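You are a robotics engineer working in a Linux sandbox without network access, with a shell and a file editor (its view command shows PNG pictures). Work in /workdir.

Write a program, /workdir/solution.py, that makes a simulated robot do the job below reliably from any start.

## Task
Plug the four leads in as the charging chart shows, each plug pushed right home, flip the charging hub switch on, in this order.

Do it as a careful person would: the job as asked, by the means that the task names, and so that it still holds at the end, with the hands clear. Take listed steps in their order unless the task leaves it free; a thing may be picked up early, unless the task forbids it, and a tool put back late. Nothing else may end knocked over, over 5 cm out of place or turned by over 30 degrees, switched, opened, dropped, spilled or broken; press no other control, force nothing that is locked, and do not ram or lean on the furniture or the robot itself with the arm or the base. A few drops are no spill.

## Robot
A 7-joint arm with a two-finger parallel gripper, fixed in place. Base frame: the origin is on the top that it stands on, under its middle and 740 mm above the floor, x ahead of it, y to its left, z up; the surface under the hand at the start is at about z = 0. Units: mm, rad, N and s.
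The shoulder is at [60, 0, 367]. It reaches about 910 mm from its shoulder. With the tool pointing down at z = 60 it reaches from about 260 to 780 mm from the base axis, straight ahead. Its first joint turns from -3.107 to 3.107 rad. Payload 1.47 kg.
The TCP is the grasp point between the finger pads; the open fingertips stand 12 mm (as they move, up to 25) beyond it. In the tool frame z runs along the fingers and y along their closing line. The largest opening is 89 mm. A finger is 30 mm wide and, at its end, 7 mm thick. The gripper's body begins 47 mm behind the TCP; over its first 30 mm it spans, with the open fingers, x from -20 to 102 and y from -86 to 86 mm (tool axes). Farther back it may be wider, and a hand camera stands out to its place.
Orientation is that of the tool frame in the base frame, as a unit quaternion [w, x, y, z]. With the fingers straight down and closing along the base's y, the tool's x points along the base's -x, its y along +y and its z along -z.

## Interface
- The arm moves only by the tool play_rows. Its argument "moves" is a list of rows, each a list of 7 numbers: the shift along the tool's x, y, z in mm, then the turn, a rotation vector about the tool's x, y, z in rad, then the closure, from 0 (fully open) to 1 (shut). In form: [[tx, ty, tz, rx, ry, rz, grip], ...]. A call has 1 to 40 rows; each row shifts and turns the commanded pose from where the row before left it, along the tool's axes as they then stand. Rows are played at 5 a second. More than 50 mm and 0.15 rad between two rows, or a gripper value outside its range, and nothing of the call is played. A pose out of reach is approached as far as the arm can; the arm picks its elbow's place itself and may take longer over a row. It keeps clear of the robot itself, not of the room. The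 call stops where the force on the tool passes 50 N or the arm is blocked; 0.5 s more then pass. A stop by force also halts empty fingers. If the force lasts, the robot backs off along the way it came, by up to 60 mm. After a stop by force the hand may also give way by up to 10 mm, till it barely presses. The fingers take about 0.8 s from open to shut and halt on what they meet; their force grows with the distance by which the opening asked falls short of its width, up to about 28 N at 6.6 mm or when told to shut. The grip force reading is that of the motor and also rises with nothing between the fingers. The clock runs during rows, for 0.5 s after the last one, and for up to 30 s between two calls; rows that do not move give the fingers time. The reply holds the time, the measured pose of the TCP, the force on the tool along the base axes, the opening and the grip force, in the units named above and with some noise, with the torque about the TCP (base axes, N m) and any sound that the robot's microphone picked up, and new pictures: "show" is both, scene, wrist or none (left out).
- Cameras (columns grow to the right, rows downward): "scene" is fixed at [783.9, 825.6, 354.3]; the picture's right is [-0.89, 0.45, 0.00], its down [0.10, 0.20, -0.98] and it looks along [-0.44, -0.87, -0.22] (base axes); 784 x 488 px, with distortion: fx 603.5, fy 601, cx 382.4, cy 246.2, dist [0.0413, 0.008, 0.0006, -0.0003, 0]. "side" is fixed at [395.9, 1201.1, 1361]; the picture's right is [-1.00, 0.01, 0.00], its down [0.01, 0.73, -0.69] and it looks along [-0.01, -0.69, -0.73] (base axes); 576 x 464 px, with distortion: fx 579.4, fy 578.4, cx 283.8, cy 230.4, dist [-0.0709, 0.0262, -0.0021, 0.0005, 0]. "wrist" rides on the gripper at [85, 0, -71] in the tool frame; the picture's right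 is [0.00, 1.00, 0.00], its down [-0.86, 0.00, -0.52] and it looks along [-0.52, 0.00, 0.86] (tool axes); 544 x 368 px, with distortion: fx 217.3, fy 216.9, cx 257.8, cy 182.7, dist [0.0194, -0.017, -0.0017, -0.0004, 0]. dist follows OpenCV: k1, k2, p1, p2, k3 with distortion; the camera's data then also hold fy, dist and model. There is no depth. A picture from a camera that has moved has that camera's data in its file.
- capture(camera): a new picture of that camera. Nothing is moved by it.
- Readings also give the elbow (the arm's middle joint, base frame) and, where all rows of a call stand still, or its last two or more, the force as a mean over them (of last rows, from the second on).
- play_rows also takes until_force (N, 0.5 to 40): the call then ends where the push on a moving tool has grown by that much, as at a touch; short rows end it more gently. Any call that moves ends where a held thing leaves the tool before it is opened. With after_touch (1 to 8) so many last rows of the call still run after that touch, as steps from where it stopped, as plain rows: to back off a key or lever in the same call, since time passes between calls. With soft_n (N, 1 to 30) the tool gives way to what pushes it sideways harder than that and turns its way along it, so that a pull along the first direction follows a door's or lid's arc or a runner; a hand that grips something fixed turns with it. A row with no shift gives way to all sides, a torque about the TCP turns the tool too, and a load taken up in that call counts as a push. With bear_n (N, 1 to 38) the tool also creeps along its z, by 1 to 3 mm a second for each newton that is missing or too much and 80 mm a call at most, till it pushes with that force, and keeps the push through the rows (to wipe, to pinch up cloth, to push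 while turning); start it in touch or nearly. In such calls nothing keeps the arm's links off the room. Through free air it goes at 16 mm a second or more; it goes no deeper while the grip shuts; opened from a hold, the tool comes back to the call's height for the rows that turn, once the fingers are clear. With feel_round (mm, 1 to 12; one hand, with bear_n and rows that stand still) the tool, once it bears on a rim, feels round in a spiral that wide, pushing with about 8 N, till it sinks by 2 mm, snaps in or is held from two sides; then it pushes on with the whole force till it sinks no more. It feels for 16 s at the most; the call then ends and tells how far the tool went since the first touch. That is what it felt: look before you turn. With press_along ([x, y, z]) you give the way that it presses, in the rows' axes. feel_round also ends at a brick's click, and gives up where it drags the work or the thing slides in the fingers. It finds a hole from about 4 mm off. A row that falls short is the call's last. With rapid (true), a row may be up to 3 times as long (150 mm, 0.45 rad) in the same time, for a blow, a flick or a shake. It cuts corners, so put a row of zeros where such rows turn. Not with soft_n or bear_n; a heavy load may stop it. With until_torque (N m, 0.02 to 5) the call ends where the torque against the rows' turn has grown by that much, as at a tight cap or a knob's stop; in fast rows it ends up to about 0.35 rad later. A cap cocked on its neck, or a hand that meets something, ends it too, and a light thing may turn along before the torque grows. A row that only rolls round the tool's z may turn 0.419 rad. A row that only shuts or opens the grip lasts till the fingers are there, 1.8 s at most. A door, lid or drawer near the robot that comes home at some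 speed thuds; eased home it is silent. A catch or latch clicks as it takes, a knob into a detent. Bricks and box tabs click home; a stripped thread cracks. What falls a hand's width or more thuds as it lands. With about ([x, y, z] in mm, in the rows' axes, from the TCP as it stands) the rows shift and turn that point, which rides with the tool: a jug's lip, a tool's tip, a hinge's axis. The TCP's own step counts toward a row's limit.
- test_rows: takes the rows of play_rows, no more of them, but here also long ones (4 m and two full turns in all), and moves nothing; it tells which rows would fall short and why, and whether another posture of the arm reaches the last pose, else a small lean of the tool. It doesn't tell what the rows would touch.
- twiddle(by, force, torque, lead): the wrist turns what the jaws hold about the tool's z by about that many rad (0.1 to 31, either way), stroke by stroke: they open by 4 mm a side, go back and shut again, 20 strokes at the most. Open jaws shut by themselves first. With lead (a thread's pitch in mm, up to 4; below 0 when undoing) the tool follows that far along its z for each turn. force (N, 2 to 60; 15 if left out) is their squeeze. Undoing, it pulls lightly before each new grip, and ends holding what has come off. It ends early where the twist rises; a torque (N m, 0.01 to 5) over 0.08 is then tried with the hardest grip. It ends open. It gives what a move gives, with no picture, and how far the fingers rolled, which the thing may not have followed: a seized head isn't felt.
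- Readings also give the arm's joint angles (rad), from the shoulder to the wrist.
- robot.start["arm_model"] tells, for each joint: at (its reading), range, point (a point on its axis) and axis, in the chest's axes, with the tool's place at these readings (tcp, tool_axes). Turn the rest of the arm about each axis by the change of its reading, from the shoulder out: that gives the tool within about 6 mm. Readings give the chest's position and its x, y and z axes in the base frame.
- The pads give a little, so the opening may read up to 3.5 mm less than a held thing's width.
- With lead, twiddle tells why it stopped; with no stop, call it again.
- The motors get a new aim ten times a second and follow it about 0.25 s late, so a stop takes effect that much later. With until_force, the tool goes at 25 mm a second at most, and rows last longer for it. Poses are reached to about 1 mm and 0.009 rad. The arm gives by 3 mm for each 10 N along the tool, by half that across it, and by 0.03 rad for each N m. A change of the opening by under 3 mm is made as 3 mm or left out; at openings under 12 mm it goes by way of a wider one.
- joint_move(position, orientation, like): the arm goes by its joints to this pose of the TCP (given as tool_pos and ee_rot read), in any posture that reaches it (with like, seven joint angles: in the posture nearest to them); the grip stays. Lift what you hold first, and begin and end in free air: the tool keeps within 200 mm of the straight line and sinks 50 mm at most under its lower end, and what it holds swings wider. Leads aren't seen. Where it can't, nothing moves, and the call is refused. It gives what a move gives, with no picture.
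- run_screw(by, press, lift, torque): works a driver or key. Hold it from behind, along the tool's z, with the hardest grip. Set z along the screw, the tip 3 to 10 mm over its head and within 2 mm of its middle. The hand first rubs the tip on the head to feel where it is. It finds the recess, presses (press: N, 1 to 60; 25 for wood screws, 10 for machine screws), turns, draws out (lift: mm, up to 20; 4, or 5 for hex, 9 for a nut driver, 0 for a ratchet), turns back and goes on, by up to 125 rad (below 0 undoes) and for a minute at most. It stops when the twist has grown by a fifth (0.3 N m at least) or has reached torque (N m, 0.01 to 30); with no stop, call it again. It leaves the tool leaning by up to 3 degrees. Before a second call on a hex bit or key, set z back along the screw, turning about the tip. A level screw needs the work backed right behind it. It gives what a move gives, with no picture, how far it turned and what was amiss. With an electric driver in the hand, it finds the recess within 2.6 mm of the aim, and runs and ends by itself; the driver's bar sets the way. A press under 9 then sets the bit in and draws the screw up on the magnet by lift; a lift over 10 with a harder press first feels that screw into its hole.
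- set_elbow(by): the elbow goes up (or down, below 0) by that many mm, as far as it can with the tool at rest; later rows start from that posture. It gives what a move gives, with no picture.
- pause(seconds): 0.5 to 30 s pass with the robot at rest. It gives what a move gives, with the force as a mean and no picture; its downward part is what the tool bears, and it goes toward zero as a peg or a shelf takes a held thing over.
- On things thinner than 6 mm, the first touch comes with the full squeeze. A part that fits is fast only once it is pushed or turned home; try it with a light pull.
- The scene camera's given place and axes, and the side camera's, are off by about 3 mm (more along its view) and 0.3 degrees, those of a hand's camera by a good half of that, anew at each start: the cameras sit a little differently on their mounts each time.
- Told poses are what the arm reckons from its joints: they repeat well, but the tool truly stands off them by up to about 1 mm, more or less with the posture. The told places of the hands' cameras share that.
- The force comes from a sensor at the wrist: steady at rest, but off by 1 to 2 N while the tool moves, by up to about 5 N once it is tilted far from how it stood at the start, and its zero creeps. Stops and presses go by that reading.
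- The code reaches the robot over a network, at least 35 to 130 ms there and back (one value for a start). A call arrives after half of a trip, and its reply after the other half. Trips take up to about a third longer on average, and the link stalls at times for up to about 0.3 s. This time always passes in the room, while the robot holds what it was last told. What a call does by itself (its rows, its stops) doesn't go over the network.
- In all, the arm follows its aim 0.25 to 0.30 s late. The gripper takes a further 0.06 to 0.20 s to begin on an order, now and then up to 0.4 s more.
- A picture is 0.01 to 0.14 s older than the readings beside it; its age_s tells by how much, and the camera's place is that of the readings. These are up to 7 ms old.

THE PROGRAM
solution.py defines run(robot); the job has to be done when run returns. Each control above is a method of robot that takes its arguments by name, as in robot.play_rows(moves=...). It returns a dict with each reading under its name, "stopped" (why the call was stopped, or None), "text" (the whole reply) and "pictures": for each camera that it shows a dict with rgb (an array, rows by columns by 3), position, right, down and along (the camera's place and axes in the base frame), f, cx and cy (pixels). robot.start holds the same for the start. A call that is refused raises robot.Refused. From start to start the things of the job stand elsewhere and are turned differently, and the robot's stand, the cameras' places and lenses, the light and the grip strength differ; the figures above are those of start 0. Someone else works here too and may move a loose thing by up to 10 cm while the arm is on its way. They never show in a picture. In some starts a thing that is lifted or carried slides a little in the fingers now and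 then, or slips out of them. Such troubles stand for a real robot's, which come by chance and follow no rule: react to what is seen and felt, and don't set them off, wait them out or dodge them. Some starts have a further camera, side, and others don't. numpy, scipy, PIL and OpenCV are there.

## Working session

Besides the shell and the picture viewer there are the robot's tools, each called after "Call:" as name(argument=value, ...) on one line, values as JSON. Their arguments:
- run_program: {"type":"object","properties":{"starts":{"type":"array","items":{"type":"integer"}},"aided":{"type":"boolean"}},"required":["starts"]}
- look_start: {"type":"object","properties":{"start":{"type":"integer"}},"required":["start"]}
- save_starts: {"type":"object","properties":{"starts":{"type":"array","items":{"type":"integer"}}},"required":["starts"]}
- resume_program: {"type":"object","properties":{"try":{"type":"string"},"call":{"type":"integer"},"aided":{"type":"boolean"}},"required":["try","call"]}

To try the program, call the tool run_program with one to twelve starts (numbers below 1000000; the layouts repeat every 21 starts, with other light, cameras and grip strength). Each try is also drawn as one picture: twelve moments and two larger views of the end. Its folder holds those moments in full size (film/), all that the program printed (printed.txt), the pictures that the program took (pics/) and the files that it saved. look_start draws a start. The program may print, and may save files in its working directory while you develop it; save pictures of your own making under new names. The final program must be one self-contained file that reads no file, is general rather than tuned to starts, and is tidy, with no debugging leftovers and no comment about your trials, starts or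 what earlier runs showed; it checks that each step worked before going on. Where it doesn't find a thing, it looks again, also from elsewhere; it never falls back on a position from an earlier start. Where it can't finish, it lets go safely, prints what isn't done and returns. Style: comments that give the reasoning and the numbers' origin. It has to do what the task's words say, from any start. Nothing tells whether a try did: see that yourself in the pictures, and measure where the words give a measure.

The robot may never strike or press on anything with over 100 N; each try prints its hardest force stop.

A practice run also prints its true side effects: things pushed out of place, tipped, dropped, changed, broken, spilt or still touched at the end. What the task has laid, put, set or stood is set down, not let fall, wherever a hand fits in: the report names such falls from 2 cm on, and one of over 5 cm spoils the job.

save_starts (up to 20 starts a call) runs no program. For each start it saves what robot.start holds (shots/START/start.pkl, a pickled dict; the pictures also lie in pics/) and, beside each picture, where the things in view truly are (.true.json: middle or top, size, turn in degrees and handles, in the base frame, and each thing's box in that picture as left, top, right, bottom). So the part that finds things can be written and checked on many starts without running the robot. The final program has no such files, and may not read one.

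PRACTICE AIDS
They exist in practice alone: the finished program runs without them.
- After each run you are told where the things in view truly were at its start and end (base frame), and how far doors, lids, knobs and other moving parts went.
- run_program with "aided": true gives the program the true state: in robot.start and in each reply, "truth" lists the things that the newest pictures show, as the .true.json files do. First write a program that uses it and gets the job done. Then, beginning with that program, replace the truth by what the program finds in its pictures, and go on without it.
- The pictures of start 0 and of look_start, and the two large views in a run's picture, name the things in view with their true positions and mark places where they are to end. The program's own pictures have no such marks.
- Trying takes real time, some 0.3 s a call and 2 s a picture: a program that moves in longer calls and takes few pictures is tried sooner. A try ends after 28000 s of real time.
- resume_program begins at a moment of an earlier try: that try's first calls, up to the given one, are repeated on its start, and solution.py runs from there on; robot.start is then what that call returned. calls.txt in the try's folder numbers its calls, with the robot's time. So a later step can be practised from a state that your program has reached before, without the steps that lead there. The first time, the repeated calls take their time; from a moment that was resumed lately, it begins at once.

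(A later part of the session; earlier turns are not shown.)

```bash
cd /workdir && ls && cat build.sh sum.sh seg.sh && wc -l src/*.py && cat src/a_head.py src/b_arm.py
```

```text
__pycache__
build.sh
c1.py
dev_job.py
dev_rec.py
dl.py
k1.py
k2.py
kin.py
lib0.py
m1.py
m2.py
m3.py
m4.py
m5.py
m6.py
m7.py
mont.py
p1.py
p10.py
p11.py
p2.py
p3.py
p4.py
p5.py
p6.py
p7.py
p8.py
p9.py
pics
runs
seg.sh
sh.py
sh2.py
shots
showlog.py
solution.py
src
start0
sum.sh
t1.py
t2.py
t3.py
t4.py
v
v1.py
#!/bin/sh
# dev build: sh build.sh dev_job.py ; final: sh build.sh
cd /workdir
if [ -n "$1" ]; then cat src/*.py dev_rec.py "$@" > solution.py; else cat src/*.py > solution.py; fi
python3 -m py_compile solution.py
#!/bin/sh
for d in runs/$1_*; do printf "%s: " ${d##*start}; grep -E " next |TROUBLE|lay out|finish|behind| try |Error|draw out" $d/dev.txt | awk '{ if ($3=="next") printf " %s", $4; else if ($3=="lay") printf "(L%d)",$6; else if ($3=="draw") printf "(d)"; else if ($3=="try") printf "."; else if ($3=="pic") printf "B"; else if ($3=="finish") printf ($5=="True"?"+":"-"); else {$1="";$2="";$3=""; printf "[%s]", substr($0,8,22)} }'; echo " | $(tail -1 $d/printed.txt | cut -c1-80) $(tail -1 $d/dev.txt | cut -c5-11)"; done
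#!/bin/sh
# seg.sh RUN N : log of the N-th attempt, compact
awk -v n=$2 '$3=="next"{k++} k==n' runs/$1/dev.txt | cut -c1-4,12-190 | sed 's/  */ /g; s/STOP.*//; s/\[ /[/g' | grep -v " pic [0-9]* \(survey\)" | awk '{ if ($2=="push") printf "%s%s%s%s ", $3,$4","$5","$6,$8,$9; else if ($2=="pic") printf "#%s ",$3; else {$1=""; printf "|%s ", $0}}'; echo
  113 src/a_head.py
  183 src/b_arm.py
  191 src/c_plugs.py
   68 src/d_room.py
  225 src/e_sight.py
   59 src/f_hand.py
  219 src/g_job.py
  392 src/h_work.py
 1450 total
"""Plug four leads into a charging hub and its docks as the chart shows, then switch the hub on.

The hand camera finds the hub, the docks, the chart and the plugs. Each plug is taken from above
by its sides, measured in the fingers, lined up with its socket and pushed till it snaps home.
A plug that lies badly is first laid out in the open. Units are mm, rad and N.
"""
import itertools

import cv2
import numpy as np
from scipy import ndimage
from scipy.optimize import least_squares
from scipy.spatial.transform import Rotation

UP = np.array([0.0, 0.0, 1.0])


class Trouble(Exception):
    """A step did not work out; the caller looks again or tries another way."""


# ---------------------------------------------------------------- geometry

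def unit(v):
    return v / np.linalg.norm(v)


def heading(yaw):
    return np.array([np.cos(yaw), np.sin(yaw), 0.0])


def wrap(angle):
    return (angle + np.pi) % (2 * np.pi) - np.pi


def turn(rotvec):
    return cv2.Rodrigues(np.asarray(rotvec, float))[0]


def turn_between(a, b):
    """The rotation vector, in a's axes, that takes the frame a to the frame b."""
    return Rotation.from_matrix(a.T @ b).as_rotvec()


def frame(yaw, pitch=0.0, roll=0.0):
    """Axes of a thing whose x points along yaw, raised by pitch, and that is rolled about its x."""
    return turn([0, 0, yaw]) @ turn([0, -pitch, 0]) @ turn([roll, 0, 0])


def tool_frame(yaw, lean=0.0, roll=0.0):
    """Fingers down and the camera looking along yaw; lean puts the fingertips ahead of the wrist."""
    return frame(yaw, 0.0, roll) @ turn([0, -lean, 0]) @ np.diag([-1.0, 1.0, -1.0])


def box_points(x, y, z, spacing=14.0):
    """Points spread over the faces of the box that spans the three ranges."""
    axes = [np.linspace(a, b, int(np.ceil(abs(b - a) / spacing)) + 1) for a, b in (x, y, z)]
    grid = np.stack(np.meshgrid(*axes, indexing="ij"), -1)
    shell = np.ones(grid.shape[:3], bool)
    shell[1:-1, 1:-1, 1:-1] = False
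    return grid[shell]


def box_distance(points, low, high):
    """Distance of points from an axis-aligned box, below zero inside it."""
    d = np.maximum(low - points, points - high)
    return np.linalg.norm(np.maximum(d, 0), axis=-1) + np.minimum(d.max(-1), 0)


class View:
    """A picture with its camera's model; shift corrects the camera's told place."""

    def __init__(self, picture, shift=0.0):
        self.rgb = np.asarray(picture["rgb"], np.float32)
        self.place = np.asarray(picture["position"], float) + shift
        u, _, v = np.linalg.svd(np.array([picture[k] for k in ("right", "down", "along")], float))
        self.axes = u @ v
        self.focal = np.array([picture["f"], picture.get("fy", picture["f"])])
        self.centre = np.array([picture["cx"], picture["cy"]]) - 0.5       # counted from the first pixel's middle
        self.dist = np.asarray(picture.get("dist", np.zeros(5)), float)
        self.free = np.ones(self.rgb.shape[:2], np.float32)     # 0 where the hand hides the room
        self.leads = np.zeros_like(self.free)                   # 1 where a lead shows; see paint

    def pixel(self, points):
        q = (np.asarray(points, float) - self.place) @ self.axes.T
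        depth = np.maximum(q[..., 2], 1.0)
        x, y = q[..., 0] / depth, q[..., 1] / depth
        k1, k2, p1, p2, k3 = self.dist
        r = np.minimum(x * x + y * y, 2.6)      # the lens model folds back beyond the picture's corners
        g = 1 + r * (k1 + r * (k2 + r * k3))
        bent = np.stack([x * g + 2 * p1 * x * y + p2 * (r + 2 * x * x),
                         y * g + p1 * (r + 2 * y * y) + 2 * p2 * x * y], -1)
        return bent * self.focal + self.centre

    def ray(self, pixels):
        pixels = np.asarray(pixels, float)
        matrix = np.array([[self.focal[0], 0, self.centre[0]], [0, self.focal[1], self.centre[1]], [0, 0, 1]])
        flat = cv2.undistortPoints(pixels.reshape(-1, 1, 2), matrix, self.dist).reshape(pixels.shape)
        rays = np.concatenate([flat, np.ones(flat.shape[:-1] + (1,))], -1) @ self.axes
        return rays / np.linalg.norm(rays, axis=-1, keepdims=True)

    def on_plane(self, pixels, point, normal):
        rays = self.ray(pixels)
        return self.place + rays * ((point - self.place) @ normal / (rays @ normal))[..., None]

    def sample(self, image, points):
        """The image's values where a grid of points shows; zero outside the picture."""
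        at = np.clip(self.pixel(points), -9, 9999).astype(np.float32)
        return cv2.remap(image, at[..., 0], at[..., 1], cv2.INTER_LINEAR)


def plane_grid(origin, across, along, columns, rows):
    return origin + columns[None, :, None] * across + rows[:, None, None] * along


# ---------------------------------------------------------------- the arm

FULL_OPENING = 89.0
FINGER_HALF = 15.0                          # a finger is 30 wide
CAMERA_AT = np.array([85.0, 0.0, -70.0])    # the hand camera's place in the tool frame
SWIVELS = (0.7, 1.05, 0.4)      # elbow swung this far to the right: clear of the shoulder's and wrist's dead points
NEUTRAL = np.array([-1.3, 0.6, 1.4, 2.45, -1.0, 0.8, -1.5])     # such a posture, ahead of the base


def finger_reach(gap):
    """How far the fingertips stand beyond the TCP; felt on the table at five openings."""
    return np.interp(gap, [0, 27, 44, 70, 89], [25.6, 25.6, 24.3, 19.5, 13.0])


def hand_boxes(gap):
    """The hand as boxes in the tool frame, measured in side pictures; the fingertips come first."""
    tip, inner = finger_reach(gap), gap / 2
    knuckle = 62 + 24 * gap / FULL_OPENING
    boxes = []
    for x, y, z in (((-15, 15), (inner, inner + 7), (tip - 14, tip)),
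                    ((-16, 16), (inner, inner + 14), (tip - 45, tip - 14)),
                    ((-13, 13), (inner, (inner + knuckle) / 2 + 8), (tip - 58, tip - 42)),
                    ((-13, 13), (min(inner, 20), knuckle), (-65, tip - 58))):
        boxes += [(x, y, z), (x, (-y[1], -y[0]), z)]
    return boxes + [((-28, 28), (-52, 52), (-85, -44)), ((-39, 39), (-56, 56), (-150, -85)),
                    ((-59, -39), (-22, 22), (-117, -80)),       # a box on the body's front
                    ((72, 108), (-16, 16), (-96, -61)),         # the camera
                    ((39, 75), (-7, 7), (-125, -85)),           # its strut
                    ((-42, 42), (-42, 42), (-260, -150))]       # the wrist


class Kinematics:
    """The arm's joints as robot.start describes them."""

    def __init__(self, start):
        model, chest = start["arm_model"], np.array(start["chest position"])
        self.zero, self.limits = np.array(model["at"]), np.array(model["range"])
        self.points = np.array(model["point"]) + chest
        self.axes = np.array([unit(np.array(a)) for a in model["axis"]])
        self.tcp, self.tool = np.array(model["tcp"]) + chest, np.array(model["tool_axes"]).T

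    def forward(self, joints):
        """The tool's place and axes, and a point on each joint's axis."""
        rot, shift, points = np.eye(3), np.zeros(3), []
        for point, axis, angle in zip(self.points, self.axes, joints - self.zero):
            points.append(rot @ point + shift)
            step = turn(axis * angle)
            shift = shift + rot @ (point - step @ point)
            rot = rot @ step
        return rot @ self.tcp + shift, rot @ self.tool, np.array(points)

    @staticmethod
    def swivel(points):
        """How far the elbow is swung to the right about the line from shoulder to wrist."""
        line = unit(points[5] - points[1])
        up = unit(UP - line * line[2])
        elbow = points[3] - points[1]
        return np.arctan2(elbow @ np.cross(line, up), elbow @ up)

    def solve(self, place, axes, swivel):
        """Joint angles for a pose, followed out from the neutral posture; None if it is too far."""
        def miss(joints, goal, goal_axes):
            p, r, points = self.forward(joints)
            return np.r_[p - goal, 200 * turn_between(goal_axes, r), 60 * (self.swivel(points) - swivel)]

        joints = NEUTRAL
        first, first_axes, _ = self.forward(joints)
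        spin = turn_between(first_axes, axes)
        for share in (0.33, 0.67, 1.0):
            goal = (first + share * (place - first), first_axes @ turn(share * spin))
            fit = least_squares(miss, joints, args=goal, max_nfev=15)
            joints = fit.x
        return joints if np.abs(fit.fun[:6]).max() < 1 else None

    def posture(self, place, axes):
        """Joint angles with room to spare at every joint, if need be with the hand turned the long way round."""
        solutions = []
        for k in range(2 * len(SWIVELS)):
            if k < len(SWIVELS):
                solutions.append(self.solve(place, axes, SWIVELS[k]))
            joints = solutions[k % len(SWIVELS)]
            if joints is None:
                continue
            if k >= len(SWIVELS):
                joints = np.r_[joints[:6], wrap(joints[6])]
            if np.all((joints > self.limits[:, 0] + 0.08) & (joints < self.limits[:, 1] - 0.06)):
                return joints
        return None


class Arm:
    """Moves in the base frame, keeping track of the commanded pose that the rows add to."""

    def __init__(self, robot):
        self.robot = robot
        self.kinematics = Kinematics(robot.start)
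        self.camera_shift = np.zeros(3)     # true less told place of the hand camera, tool frame
        self.opening = FULL_OPENING
        self.sounds = ""
        self.note(robot.start)
        self.aim, self.aim_axes = self.place, self.axes

    def note(self, reply):
        w, x, y, z = reply["ee_rot"]
        self.place = np.array(reply["tool_pos"], float)
        self.axes = Rotation.from_quat([x, y, z, w]).as_matrix()
        self.force = np.array(reply["force"], float)
        self.gap = reply["finger_gap"]
        self.joints = np.array(reply["joint angles"], float)
        self.stopped = reply["stopped"]
        self.sounds += " ".join(line for line in reply["text"].splitlines() if line.startswith("heard"))

    def heard(self, sound):
        return sound in self.sounds

    def rows(self, poses, step=40.0, spin=0.13, start=None):
        place, axes = start or (self.aim, self.aim_axes)
        closure = float(np.clip(1 - self.opening / FULL_OPENING, 0, 1))
        rows = []
        for goal, goal_axes in poses:
            shift, rotvec = goal - place, turn_between(axes, goal_axes)
            count = int(max(1, np.ceil(np.linalg.norm(shift) / step), np.ceil(np.linalg.norm(rotvec) / spin)))
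            for k in range(count):
                now = axes @ turn(rotvec * k / count)
                rows.append([*map(float, now.T @ shift / count), *map(float, rotvec / count), closure])
            place, axes = goal, goal_axes
        return rows

    def play(self, rows, **options):
        """Plays rows; False if the robot stopped early or fell short."""
        for first in range(0, len(rows), 40):
            part = rows[first:first + 40]
            self.note(self.robot.play_rows(moves=part, **options))
            for row in part:
                self.aim = self.aim + self.aim_axes @ row[:3]
                self.aim_axes = self.aim_axes @ turn(row[3:6])
            off, twist = self.place - self.aim, turn_between(self.aim_axes, self.axes)
            load = np.linalg.norm(self.force)
            # The arm gives by up to 0.7 mm for each newton; more than that is a row that fell short.
            short = np.linalg.norm(off) > 4 + 0.8 * load or np.linalg.norm(twist) > 0.04 + 0.003 * load
            if self.stopped or short:
                self.aim, self.aim_axes = self.place, self.axes
                return False
            if load < 2.5:      # in free air the readings scatter round the robot's aim: follow them slowly
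                self.aim, self.aim_axes = self.aim + 0.3 * off, self.aim_axes @ turn(0.3 * twist)
        return True

    def move(self, poses, step=40.0, spin=0.13, **options):
        return self.play(self.rows(poses, step, spin), **options)

    def shift(self, by, step=40.0, **options):
        return self.move([(self.aim + by, self.aim_axes)], step, **options)

    def reaches(self, poses):
        """Whether the robot says that it can follow these poses from where it stands."""
        try:
            reply = self.robot.test_rows(moves=self.rows(poses, 400.0, 1.0))
        except self.robot.Refused:
            return False
        return "every row is in reach" in reply["text"]

    def grip(self, opening):
        self.opening = opening
        self.play(self.rows([(self.aim, self.aim_axes)] * 3))

    def take_posture(self, place, axes, joints):
        x, y, z, w = map(float, Rotation.from_matrix(axes).as_quat())
        self.note(self.robot.joint_move(position=[*map(float, place)], orientation=[w, x, y, z],
                                        like=[*map(float, joints)]))
        self.aim, self.aim_axes = self.place, self.axes

    def look(self):
        """A picture from the hand camera, with what the hand hides marked."""
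        picture = self.robot.capture(camera="wrist")["pictures"]["wrist"]
        view = View(picture, self.axes @ self.camera_shift)
        for box in hand_boxes(self.gap)[:9]:
            corners = np.array(list(itertools.product(*box))) @ self.axes.T + self.place
            outline = cv2.convexHull(np.clip(view.pixel(corners), -3000, 3000).round().astype(np.int32))
            cv2.fillConvexPoly(view.free, outline, 0.0)
        view.tool = (self.place, self.axes)
        return view
```

```bash
cd /workdir && cat src/c_plugs.py src/d_room.py
```

```text
# ---------------------------------------------------------------- plugs and leads in pictures

BODY = 30.0             # a plug's body is this long; 10 of strain relief follow, then the cable
BEVEL = 1.7             # the body's edges are rounded off by about this
CABLE = 4.0             # the cable's thickness


class Shape:
    """A kind of plug. Its frame lies in the body's front face, x along the tip, y across the flat."""

    def __init__(self, name, width, height, tip, tip_width, tip_height):
        self.name, self.width, self.height, self.tip = name, width, height, tip
        self.round = width == height
        body = [self.ring(x, width - 2 * less, height - 2 * less, self.round)
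                for x, less in ((0, BEVEL), (-BEVEL, 0), (BEVEL - BODY, 0), (-BODY, BEVEL))]
        relief = [self.ring(-BODY, 7, 7, True), self.ring(-BODY - 10, 4.5, 4.5, True)]
        metal = [self.ring(x, tip_width, tip_height, self.round) for x in (0, tip)]
        self.parts = [np.concatenate(part) for part in (body, relief, metal)]

    @staticmethod
    def ring(x, width, height, rounded):
        if rounded:
            return np.array([[x, width / 2 * np.cos(a), height / 2 * np.sin(a)] for a in np.arange(12) * np.pi / 6])
        return np.array([[x, y * (width / 2 - less), z * (height / 2 - BEVEL + less)]
                         for y in (-1, 1) for z in (-1, 1) for less in (0, BEVEL)])

    def rest(self, roll):
        """The height of the axis when the plug lies on the table, rolled about that axis."""
        if self.round:
            return self.height / 2
        return (self.height * abs(np.cos(roll)) + self.width * abs(np.sin(roll))) / 2


# Sizes as measured in close pictures.
WIDE = Shape("wide", 17.0, 10.0, 9.0, 12.0, 4.5)
NARROW = Shape("narrow", 14.0, 9.0, 6.0, 8.5, 3.0)
ROUND = Shape("round", 11.0, 11.0, 10.0, 5.5, 5.5)


def chroma(rgb, white):
    """Colour as a complex number: its angle is the hue, which shade and blur leave alone."""
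    r = rgb / white
    return (r[..., 0] - (r[..., 1] + r[..., 2]) / 2 + 0.866j * (r[..., 1] - r[..., 2])) / (r.mean(-1) + 0.1)


def paint(view, white, colours):
    """Gives the view one layer for each lead colour: how far each pixel is covered by it."""
    tint = chroma(cv2.GaussianBlur(view.rgb, (0, 0), 0.5), white)
    apart = np.array([np.abs(np.angle(tint / colour)) for colour in colours])
    nearest = apart.argmin(0)
    # Highlights keep about half of a lead's saturation; the table shows less than a tenth.
    view.layers = [(np.clip((np.abs(tint) / abs(colour) - 0.2) / 0.35, 0, 1)
                    * (nearest == k) * (apart[k] < 0.45) * view.free).astype(np.float32)
                   for k, colour in enumerate(colours)]
    view.leads = np.max(view.layers, 0)


def inside(outline, pixels):
    """How many pixels deep each pixel lies inside the convex hull of the outline's points."""
    hull = outline[cv2.convexHull(outline.astype(np.float32), returnPoints=False)[:, 0]]
    edges = np.roll(hull, -1, 0) - hull
    normals = np.c_[-edges[:, 1], edges[:, 0]] / (np.linalg.norm(edges, axis=1)[:, None] + 1e-9)
    return (pixels @ normals.T - (hull * normals).sum(1)).min(1)


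class Plug:
    """A plug's pose; misfit tells how badly its outline matched the pictures (0 is perfect)."""

    def __init__(self, colour, shape, place, yaw, pitch=0.0, roll=0.0):
        self.colour, self.shape, self.place = colour, shape, np.asarray(place, float)
        self.yaw, self.pitch, self.roll = yaw, pitch, roll
        self.axes = frame(yaw, pitch, roll)
        self.middle = self.at(-BODY / 2)
        self.misfit = np.inf

    def at(self, x, y=0.0):
        return self.place + x * self.axes[:, 0] + y * self.axes[:, 1]

    def depth(self, view, pixels, part):
        return inside(view.pixel(self.shape.parts[part] @ self.axes.T + self.place), pixels)

    def cover(self, view, pixels, blur):
        """How far the plug's coloured parts would cover these pixels."""
        depth = np.maximum(self.depth(view, pixels, 0), self.depth(view, pixels, 1))
        if (view.place - self.place) @ self.axes[:, 0] > 0:     # seen from ahead, the metal tip hides some
            depth = np.minimum(depth, -self.depth(view, pixels, 2))
        return 0.5 + 0.5 * np.tanh((depth + 0.1) / blur)

    def window(self, view, margin):
        """The pixels round the plug, and what they show: its colour's cover and a weight."""
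        scale = view.focal[0] / np.linalg.norm(self.middle - view.place)
        outline = view.pixel(np.concatenate(self.shape.parts[:2]) @ self.axes.T + self.place)
        low = np.maximum(outline.min(0) - margin * scale, 0).astype(int)
        high = np.minimum(outline.max(0) + margin * scale, np.array(view.free.shape[::-1]) - 1).astype(int)
        pixels = np.stack(np.meshgrid(np.arange(low[0], high[0] + 1), np.arange(low[1], high[1] + 1)), -1).reshape(-1, 2)
        cable = view.pixel(Shape.ring(0, 12, 12, True)[:, None] @ self.axes.T + [self.at(-BODY - 9), self.at(-BODY - 30)])
        pixels = pixels[(inside(outline, pixels) > -margin * scale) & (inside(cable.reshape(-1, 2), pixels) < 0)]
        column, row = pixels.T
        own = view.layers[self.colour][row, column]
        others = ndimage.grey_dilation(view.leads - view.layers[self.colour], 3)[row, column]
        return pixels.astype(float), own, view.free[row, column] * (1 - others) / scale

    def fitted(self, views, table=None):
        """The pose that best explains the outline. With the table's height given, it lies flat on it."""
        def posed(v):
            if table is None:
                pitch, roll, z = v[3], v[4], v[5]
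            else:
                pitch, roll, z = 0.0, self.roll, table + self.shape.rest(self.roll)
            middle = np.array([v[0], v[1], z])
            return Plug(self.colour, self.shape, middle + BODY / 2 * frame(v[2], pitch)[:, 0], v[2], pitch, roll)

        def misses(v, windows, blur):
            plug = posed(v)
            parts = [(plug.cover(view, pixels, blur) - own) * weight for view, (pixels, own, weight) in zip(views, windows)]
            return np.concatenate(parts + [(v - first) * hold])

        first = np.r_[self.middle[:2], self.yaw, self.pitch, self.roll, self.middle[2]][:6 if table is None else 3]
        hold = np.array([0.02, 0.02, 0.3, 2.0, 2.0, 0.1])[:len(first)]      # a weak pull toward the first guess
        steps = np.array([1, 1, 0.05, 0.05, 0.1, 1])[:len(first)]
        v = first
        for margin, blur in ((7, 1.8), (4, 0.8)):
            windows = [posed(v).window(view, margin) for view in views]
            v = least_squares(misses, v, args=(windows, blur), x_scale=steps, max_nfev=12, ftol=1e-3).x
        plug = posed(v)
        wrong = area = 0.0
        for view in views:
            pixels, own, weight = plug.window(view, 3)
            cover = plug.cover(view, pixels, 0.8)
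            wrong += ((cover - own) ** 2) @ weight ** 2
            area += cover @ weight ** 2
        whole = len(views) * BODY * self.shape.width
        plug.misfit = (wrong + 0.3 * max(0.0, 0.9 * whole - area)) / whole    # what is hidden counts a little
        return plug


def spot_plugs(view, colour, shape, table, usable, count=3):
    """Rough poses of plugs of one colour and shape that lie on the table, by a template on its plane."""
    cell = 1.5
    steps = np.arange(-400, 400, cell)
    centre = view.on_plane(view.centre, table * UP, UP)
    grid = plane_grid(np.r_[(centre[:2] + view.place[:2]) / 2, table + shape.height / 2], heading(0), heading(np.pi / 2), steps, steps)
    own = view.sample(view.layers[colour], grid) * usable(grid)
    rows, columns = np.nonzero(ndimage.uniform_filter(own, 6) > 0.55)
    if not len(rows):
        return []
    crop = np.s_[max(rows.min() - 25, 0):rows.max() + 25, max(columns.min() - 25, 0):columns.max() + 25]
    own, grid = own[crop], grid[crop]
    x, y = np.meshgrid(*[np.arange(-22, 23) * cell] * 2)
    yaws = np.arange(36) * np.pi / 18
    scores = []
    for yaw in yaws:
        along, across = x * np.cos(yaw) + y * np.sin(yaw), np.abs(y * np.cos(yaw) - x * np.sin(yaw))
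        body = (np.abs(along) < BODY / 2) & (across < shape.width / 2)
        tail = (along <= -BODY / 2) & (along > -BODY / 2 - 14) & (across < 3)
        rim = (np.abs(along) < BODY / 2 + 7) & (across < shape.width / 2 + 5) & ~body & ~tail
        scores.append(cv2.filter2D(own, -1, ((1.0 * body + 1.0 * tail - 0.8 * rim) / (body | tail).sum()).astype(np.float32)))
    best, turned = np.max(scores, 0), np.argmax(scores, 0)
    peaks = np.argwhere((best == ndimage.maximum_filter(best, 13)) & (best > 0.35))
    peaks = sorted(map(tuple, peaks), key=lambda peak: -best[peak])[:count]
    return [Plug(colour, shape, grid[peak] + BODY / 2 * heading(yaws[turned[peak]]), yaws[turned[peak]]) for peak in peaks]


def follow_cable(view, plug, table, length=100):
    """Points on the cable behind a plug, 10 apart, each with the way toward the plug."""
    point, yaw, passed = np.r_[plug.at(-BODY - 8)[:2], table + CABLE / 2], plug.yaw, []
    bends = np.linspace(-0.5, 0.5, 15)
    for _ in range(length // 10):
        ahead = np.array([point - np.outer((6, 10, 14), heading(yaw + bend)) for bend in bends])
        cover = view.sample(view.layers[plug.colour], ahead).mean(1)
        if cover.max() > 0.5:
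            best = np.argmax(ndimage.uniform_filter1d(cover, 3) - 0.2 * np.abs(bends))
            yaw += bends[best]
            passed.append((ahead[best, 1], yaw))
        elif view.sample(view.leads, ahead)[len(bends) // 2].max() < 0.5:   # lost, not just crossed by another
            break
        point = point - 10 * heading(yaw)
    return passed


def front_edge(view, held):
    """How far down the picture, in pixels, a held plug's body ends from where it should; None if it isn't there."""
    place, axes = view.tool
    column, row = view.pixel(place + axes @ (held.place + held.axes @ [-0.7, 0, held.shape.height / 2 - 0.7]))
    steps = np.arange(-24, 16, 0.25)
    across = column + np.linspace(-0.3, 0.3, 9) * held.shape.width
    cover = ndimage.map_coordinates(view.layers[held.colour], np.meshgrid(row + steps, across), order=1).mean(0)
    drop = np.convolve(cover, np.r_[-np.linspace(0.5, 1.5, 20), np.linspace(1.5, 0.5, 20)] / 20, "valid")
    return steps[drop.argmax() + 20] if drop.max() > 0.45 else None


# ---------------------------------------------------------------- the station and what stands round it

class Socket:
    """A port of the hub or a dock's socket; place is its middle in the face."""

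    def __init__(self, name, shape, place):
        self.name, self.shape, self.place = name, shape, place
        self.label = self.seen_from = None      # a dock's name as a picture, and the camera's place for it
        self.colour = None      # the lead that the chart assigns to it
        self.filled = self.home = False         # a plug sticks in it; that plug is right home
        self.failures = 0


class Station:
    """The row of hub and docks. Its axes: left as one faces the sockets, outward, up."""

    def __init__(self, origin, yaw):
        self.origin, self.yaw = origin, yaw     # the foot of the hub's face; the way that plugs go in
        self.inward, self.left = heading(yaw), heading(yaw + np.pi / 2)
        self.axes = np.array([self.left, -self.inward, UP])
        self.ports, self.docks = [], []

    @property
    def sockets(self):
        return self.ports + self.docks

    def at(self, left, out, up):
        return self.origin + np.array([left, out, up]) @ self.axes

    def local(self, points):
        return (points - self.origin) @ self.axes.T

    def obstacles(self):
        """Boxes in the station's axes, measured in pictures and rounded up."""
        boxes = [((-500, -140, 0), (500, 0, 51)), ((-95, -70, 0), (95, -28, 63)),   # the row; the switch
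                 ((-500, -400, 0), (500, -110, 275))]                               # the chart
        docks = [self.local(dock.place)[0] for dock in self.docks]
        for low, high in [(left - 42, left + 42) for left in docks] or [(-500, -150), (150, 500)]:
            boxes += [((low, -110, 0), (high, -16, 124)), ((low, -110, 0), (high, -30, 240))]   # a device
        for socket in self.sockets:
            if socket.filled:
                left, _, up = self.local(socket.place)
                boxes.append(((left - 9, 0, 0), (left + 9, BODY + 12, up + 6)))
        return np.array(boxes, float)

    def clearance(self, poses, gap, held=None):
        """The least room between the hand, at any of these poses, and what stands on the table."""
        hand = np.concatenate([box_points(*box) for box in hand_boxes(gap)] + ([] if held is None else [held]))
        points = np.concatenate([hand @ axes.T + place for place, axes in poses])
        plate = box_distance(points, np.array([-300, -140, 0]), np.array([140, 210, 105]))  # the robot's own foot
        column = np.hypot(points[:, 0], points[:, 1]) - 100
        local = self.local(points)
        local = local[local[:, 1] < 120]
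        near = [box_distance(local, low, high).min(initial=np.inf) for low, high in self.obstacles()]
        return min(plate.min(), column.min(), *near)


def along_path(start, poses, spacing=25.0):
    """The poses that rows pass through on their way."""
    passed, (place, axes) = [], start
    for goal, goal_axes in poses:
        spin = turn_between(axes, goal_axes)
        count = int(1 + (np.linalg.norm(goal - place) + 120 * np.linalg.norm(spin)) / spacing)
        passed += [(place + k / count * (goal - place), axes @ turn(k / count * spin)) for k in range(1, count + 1)]
        place, axes = goal, goal_axes
    return passed
```

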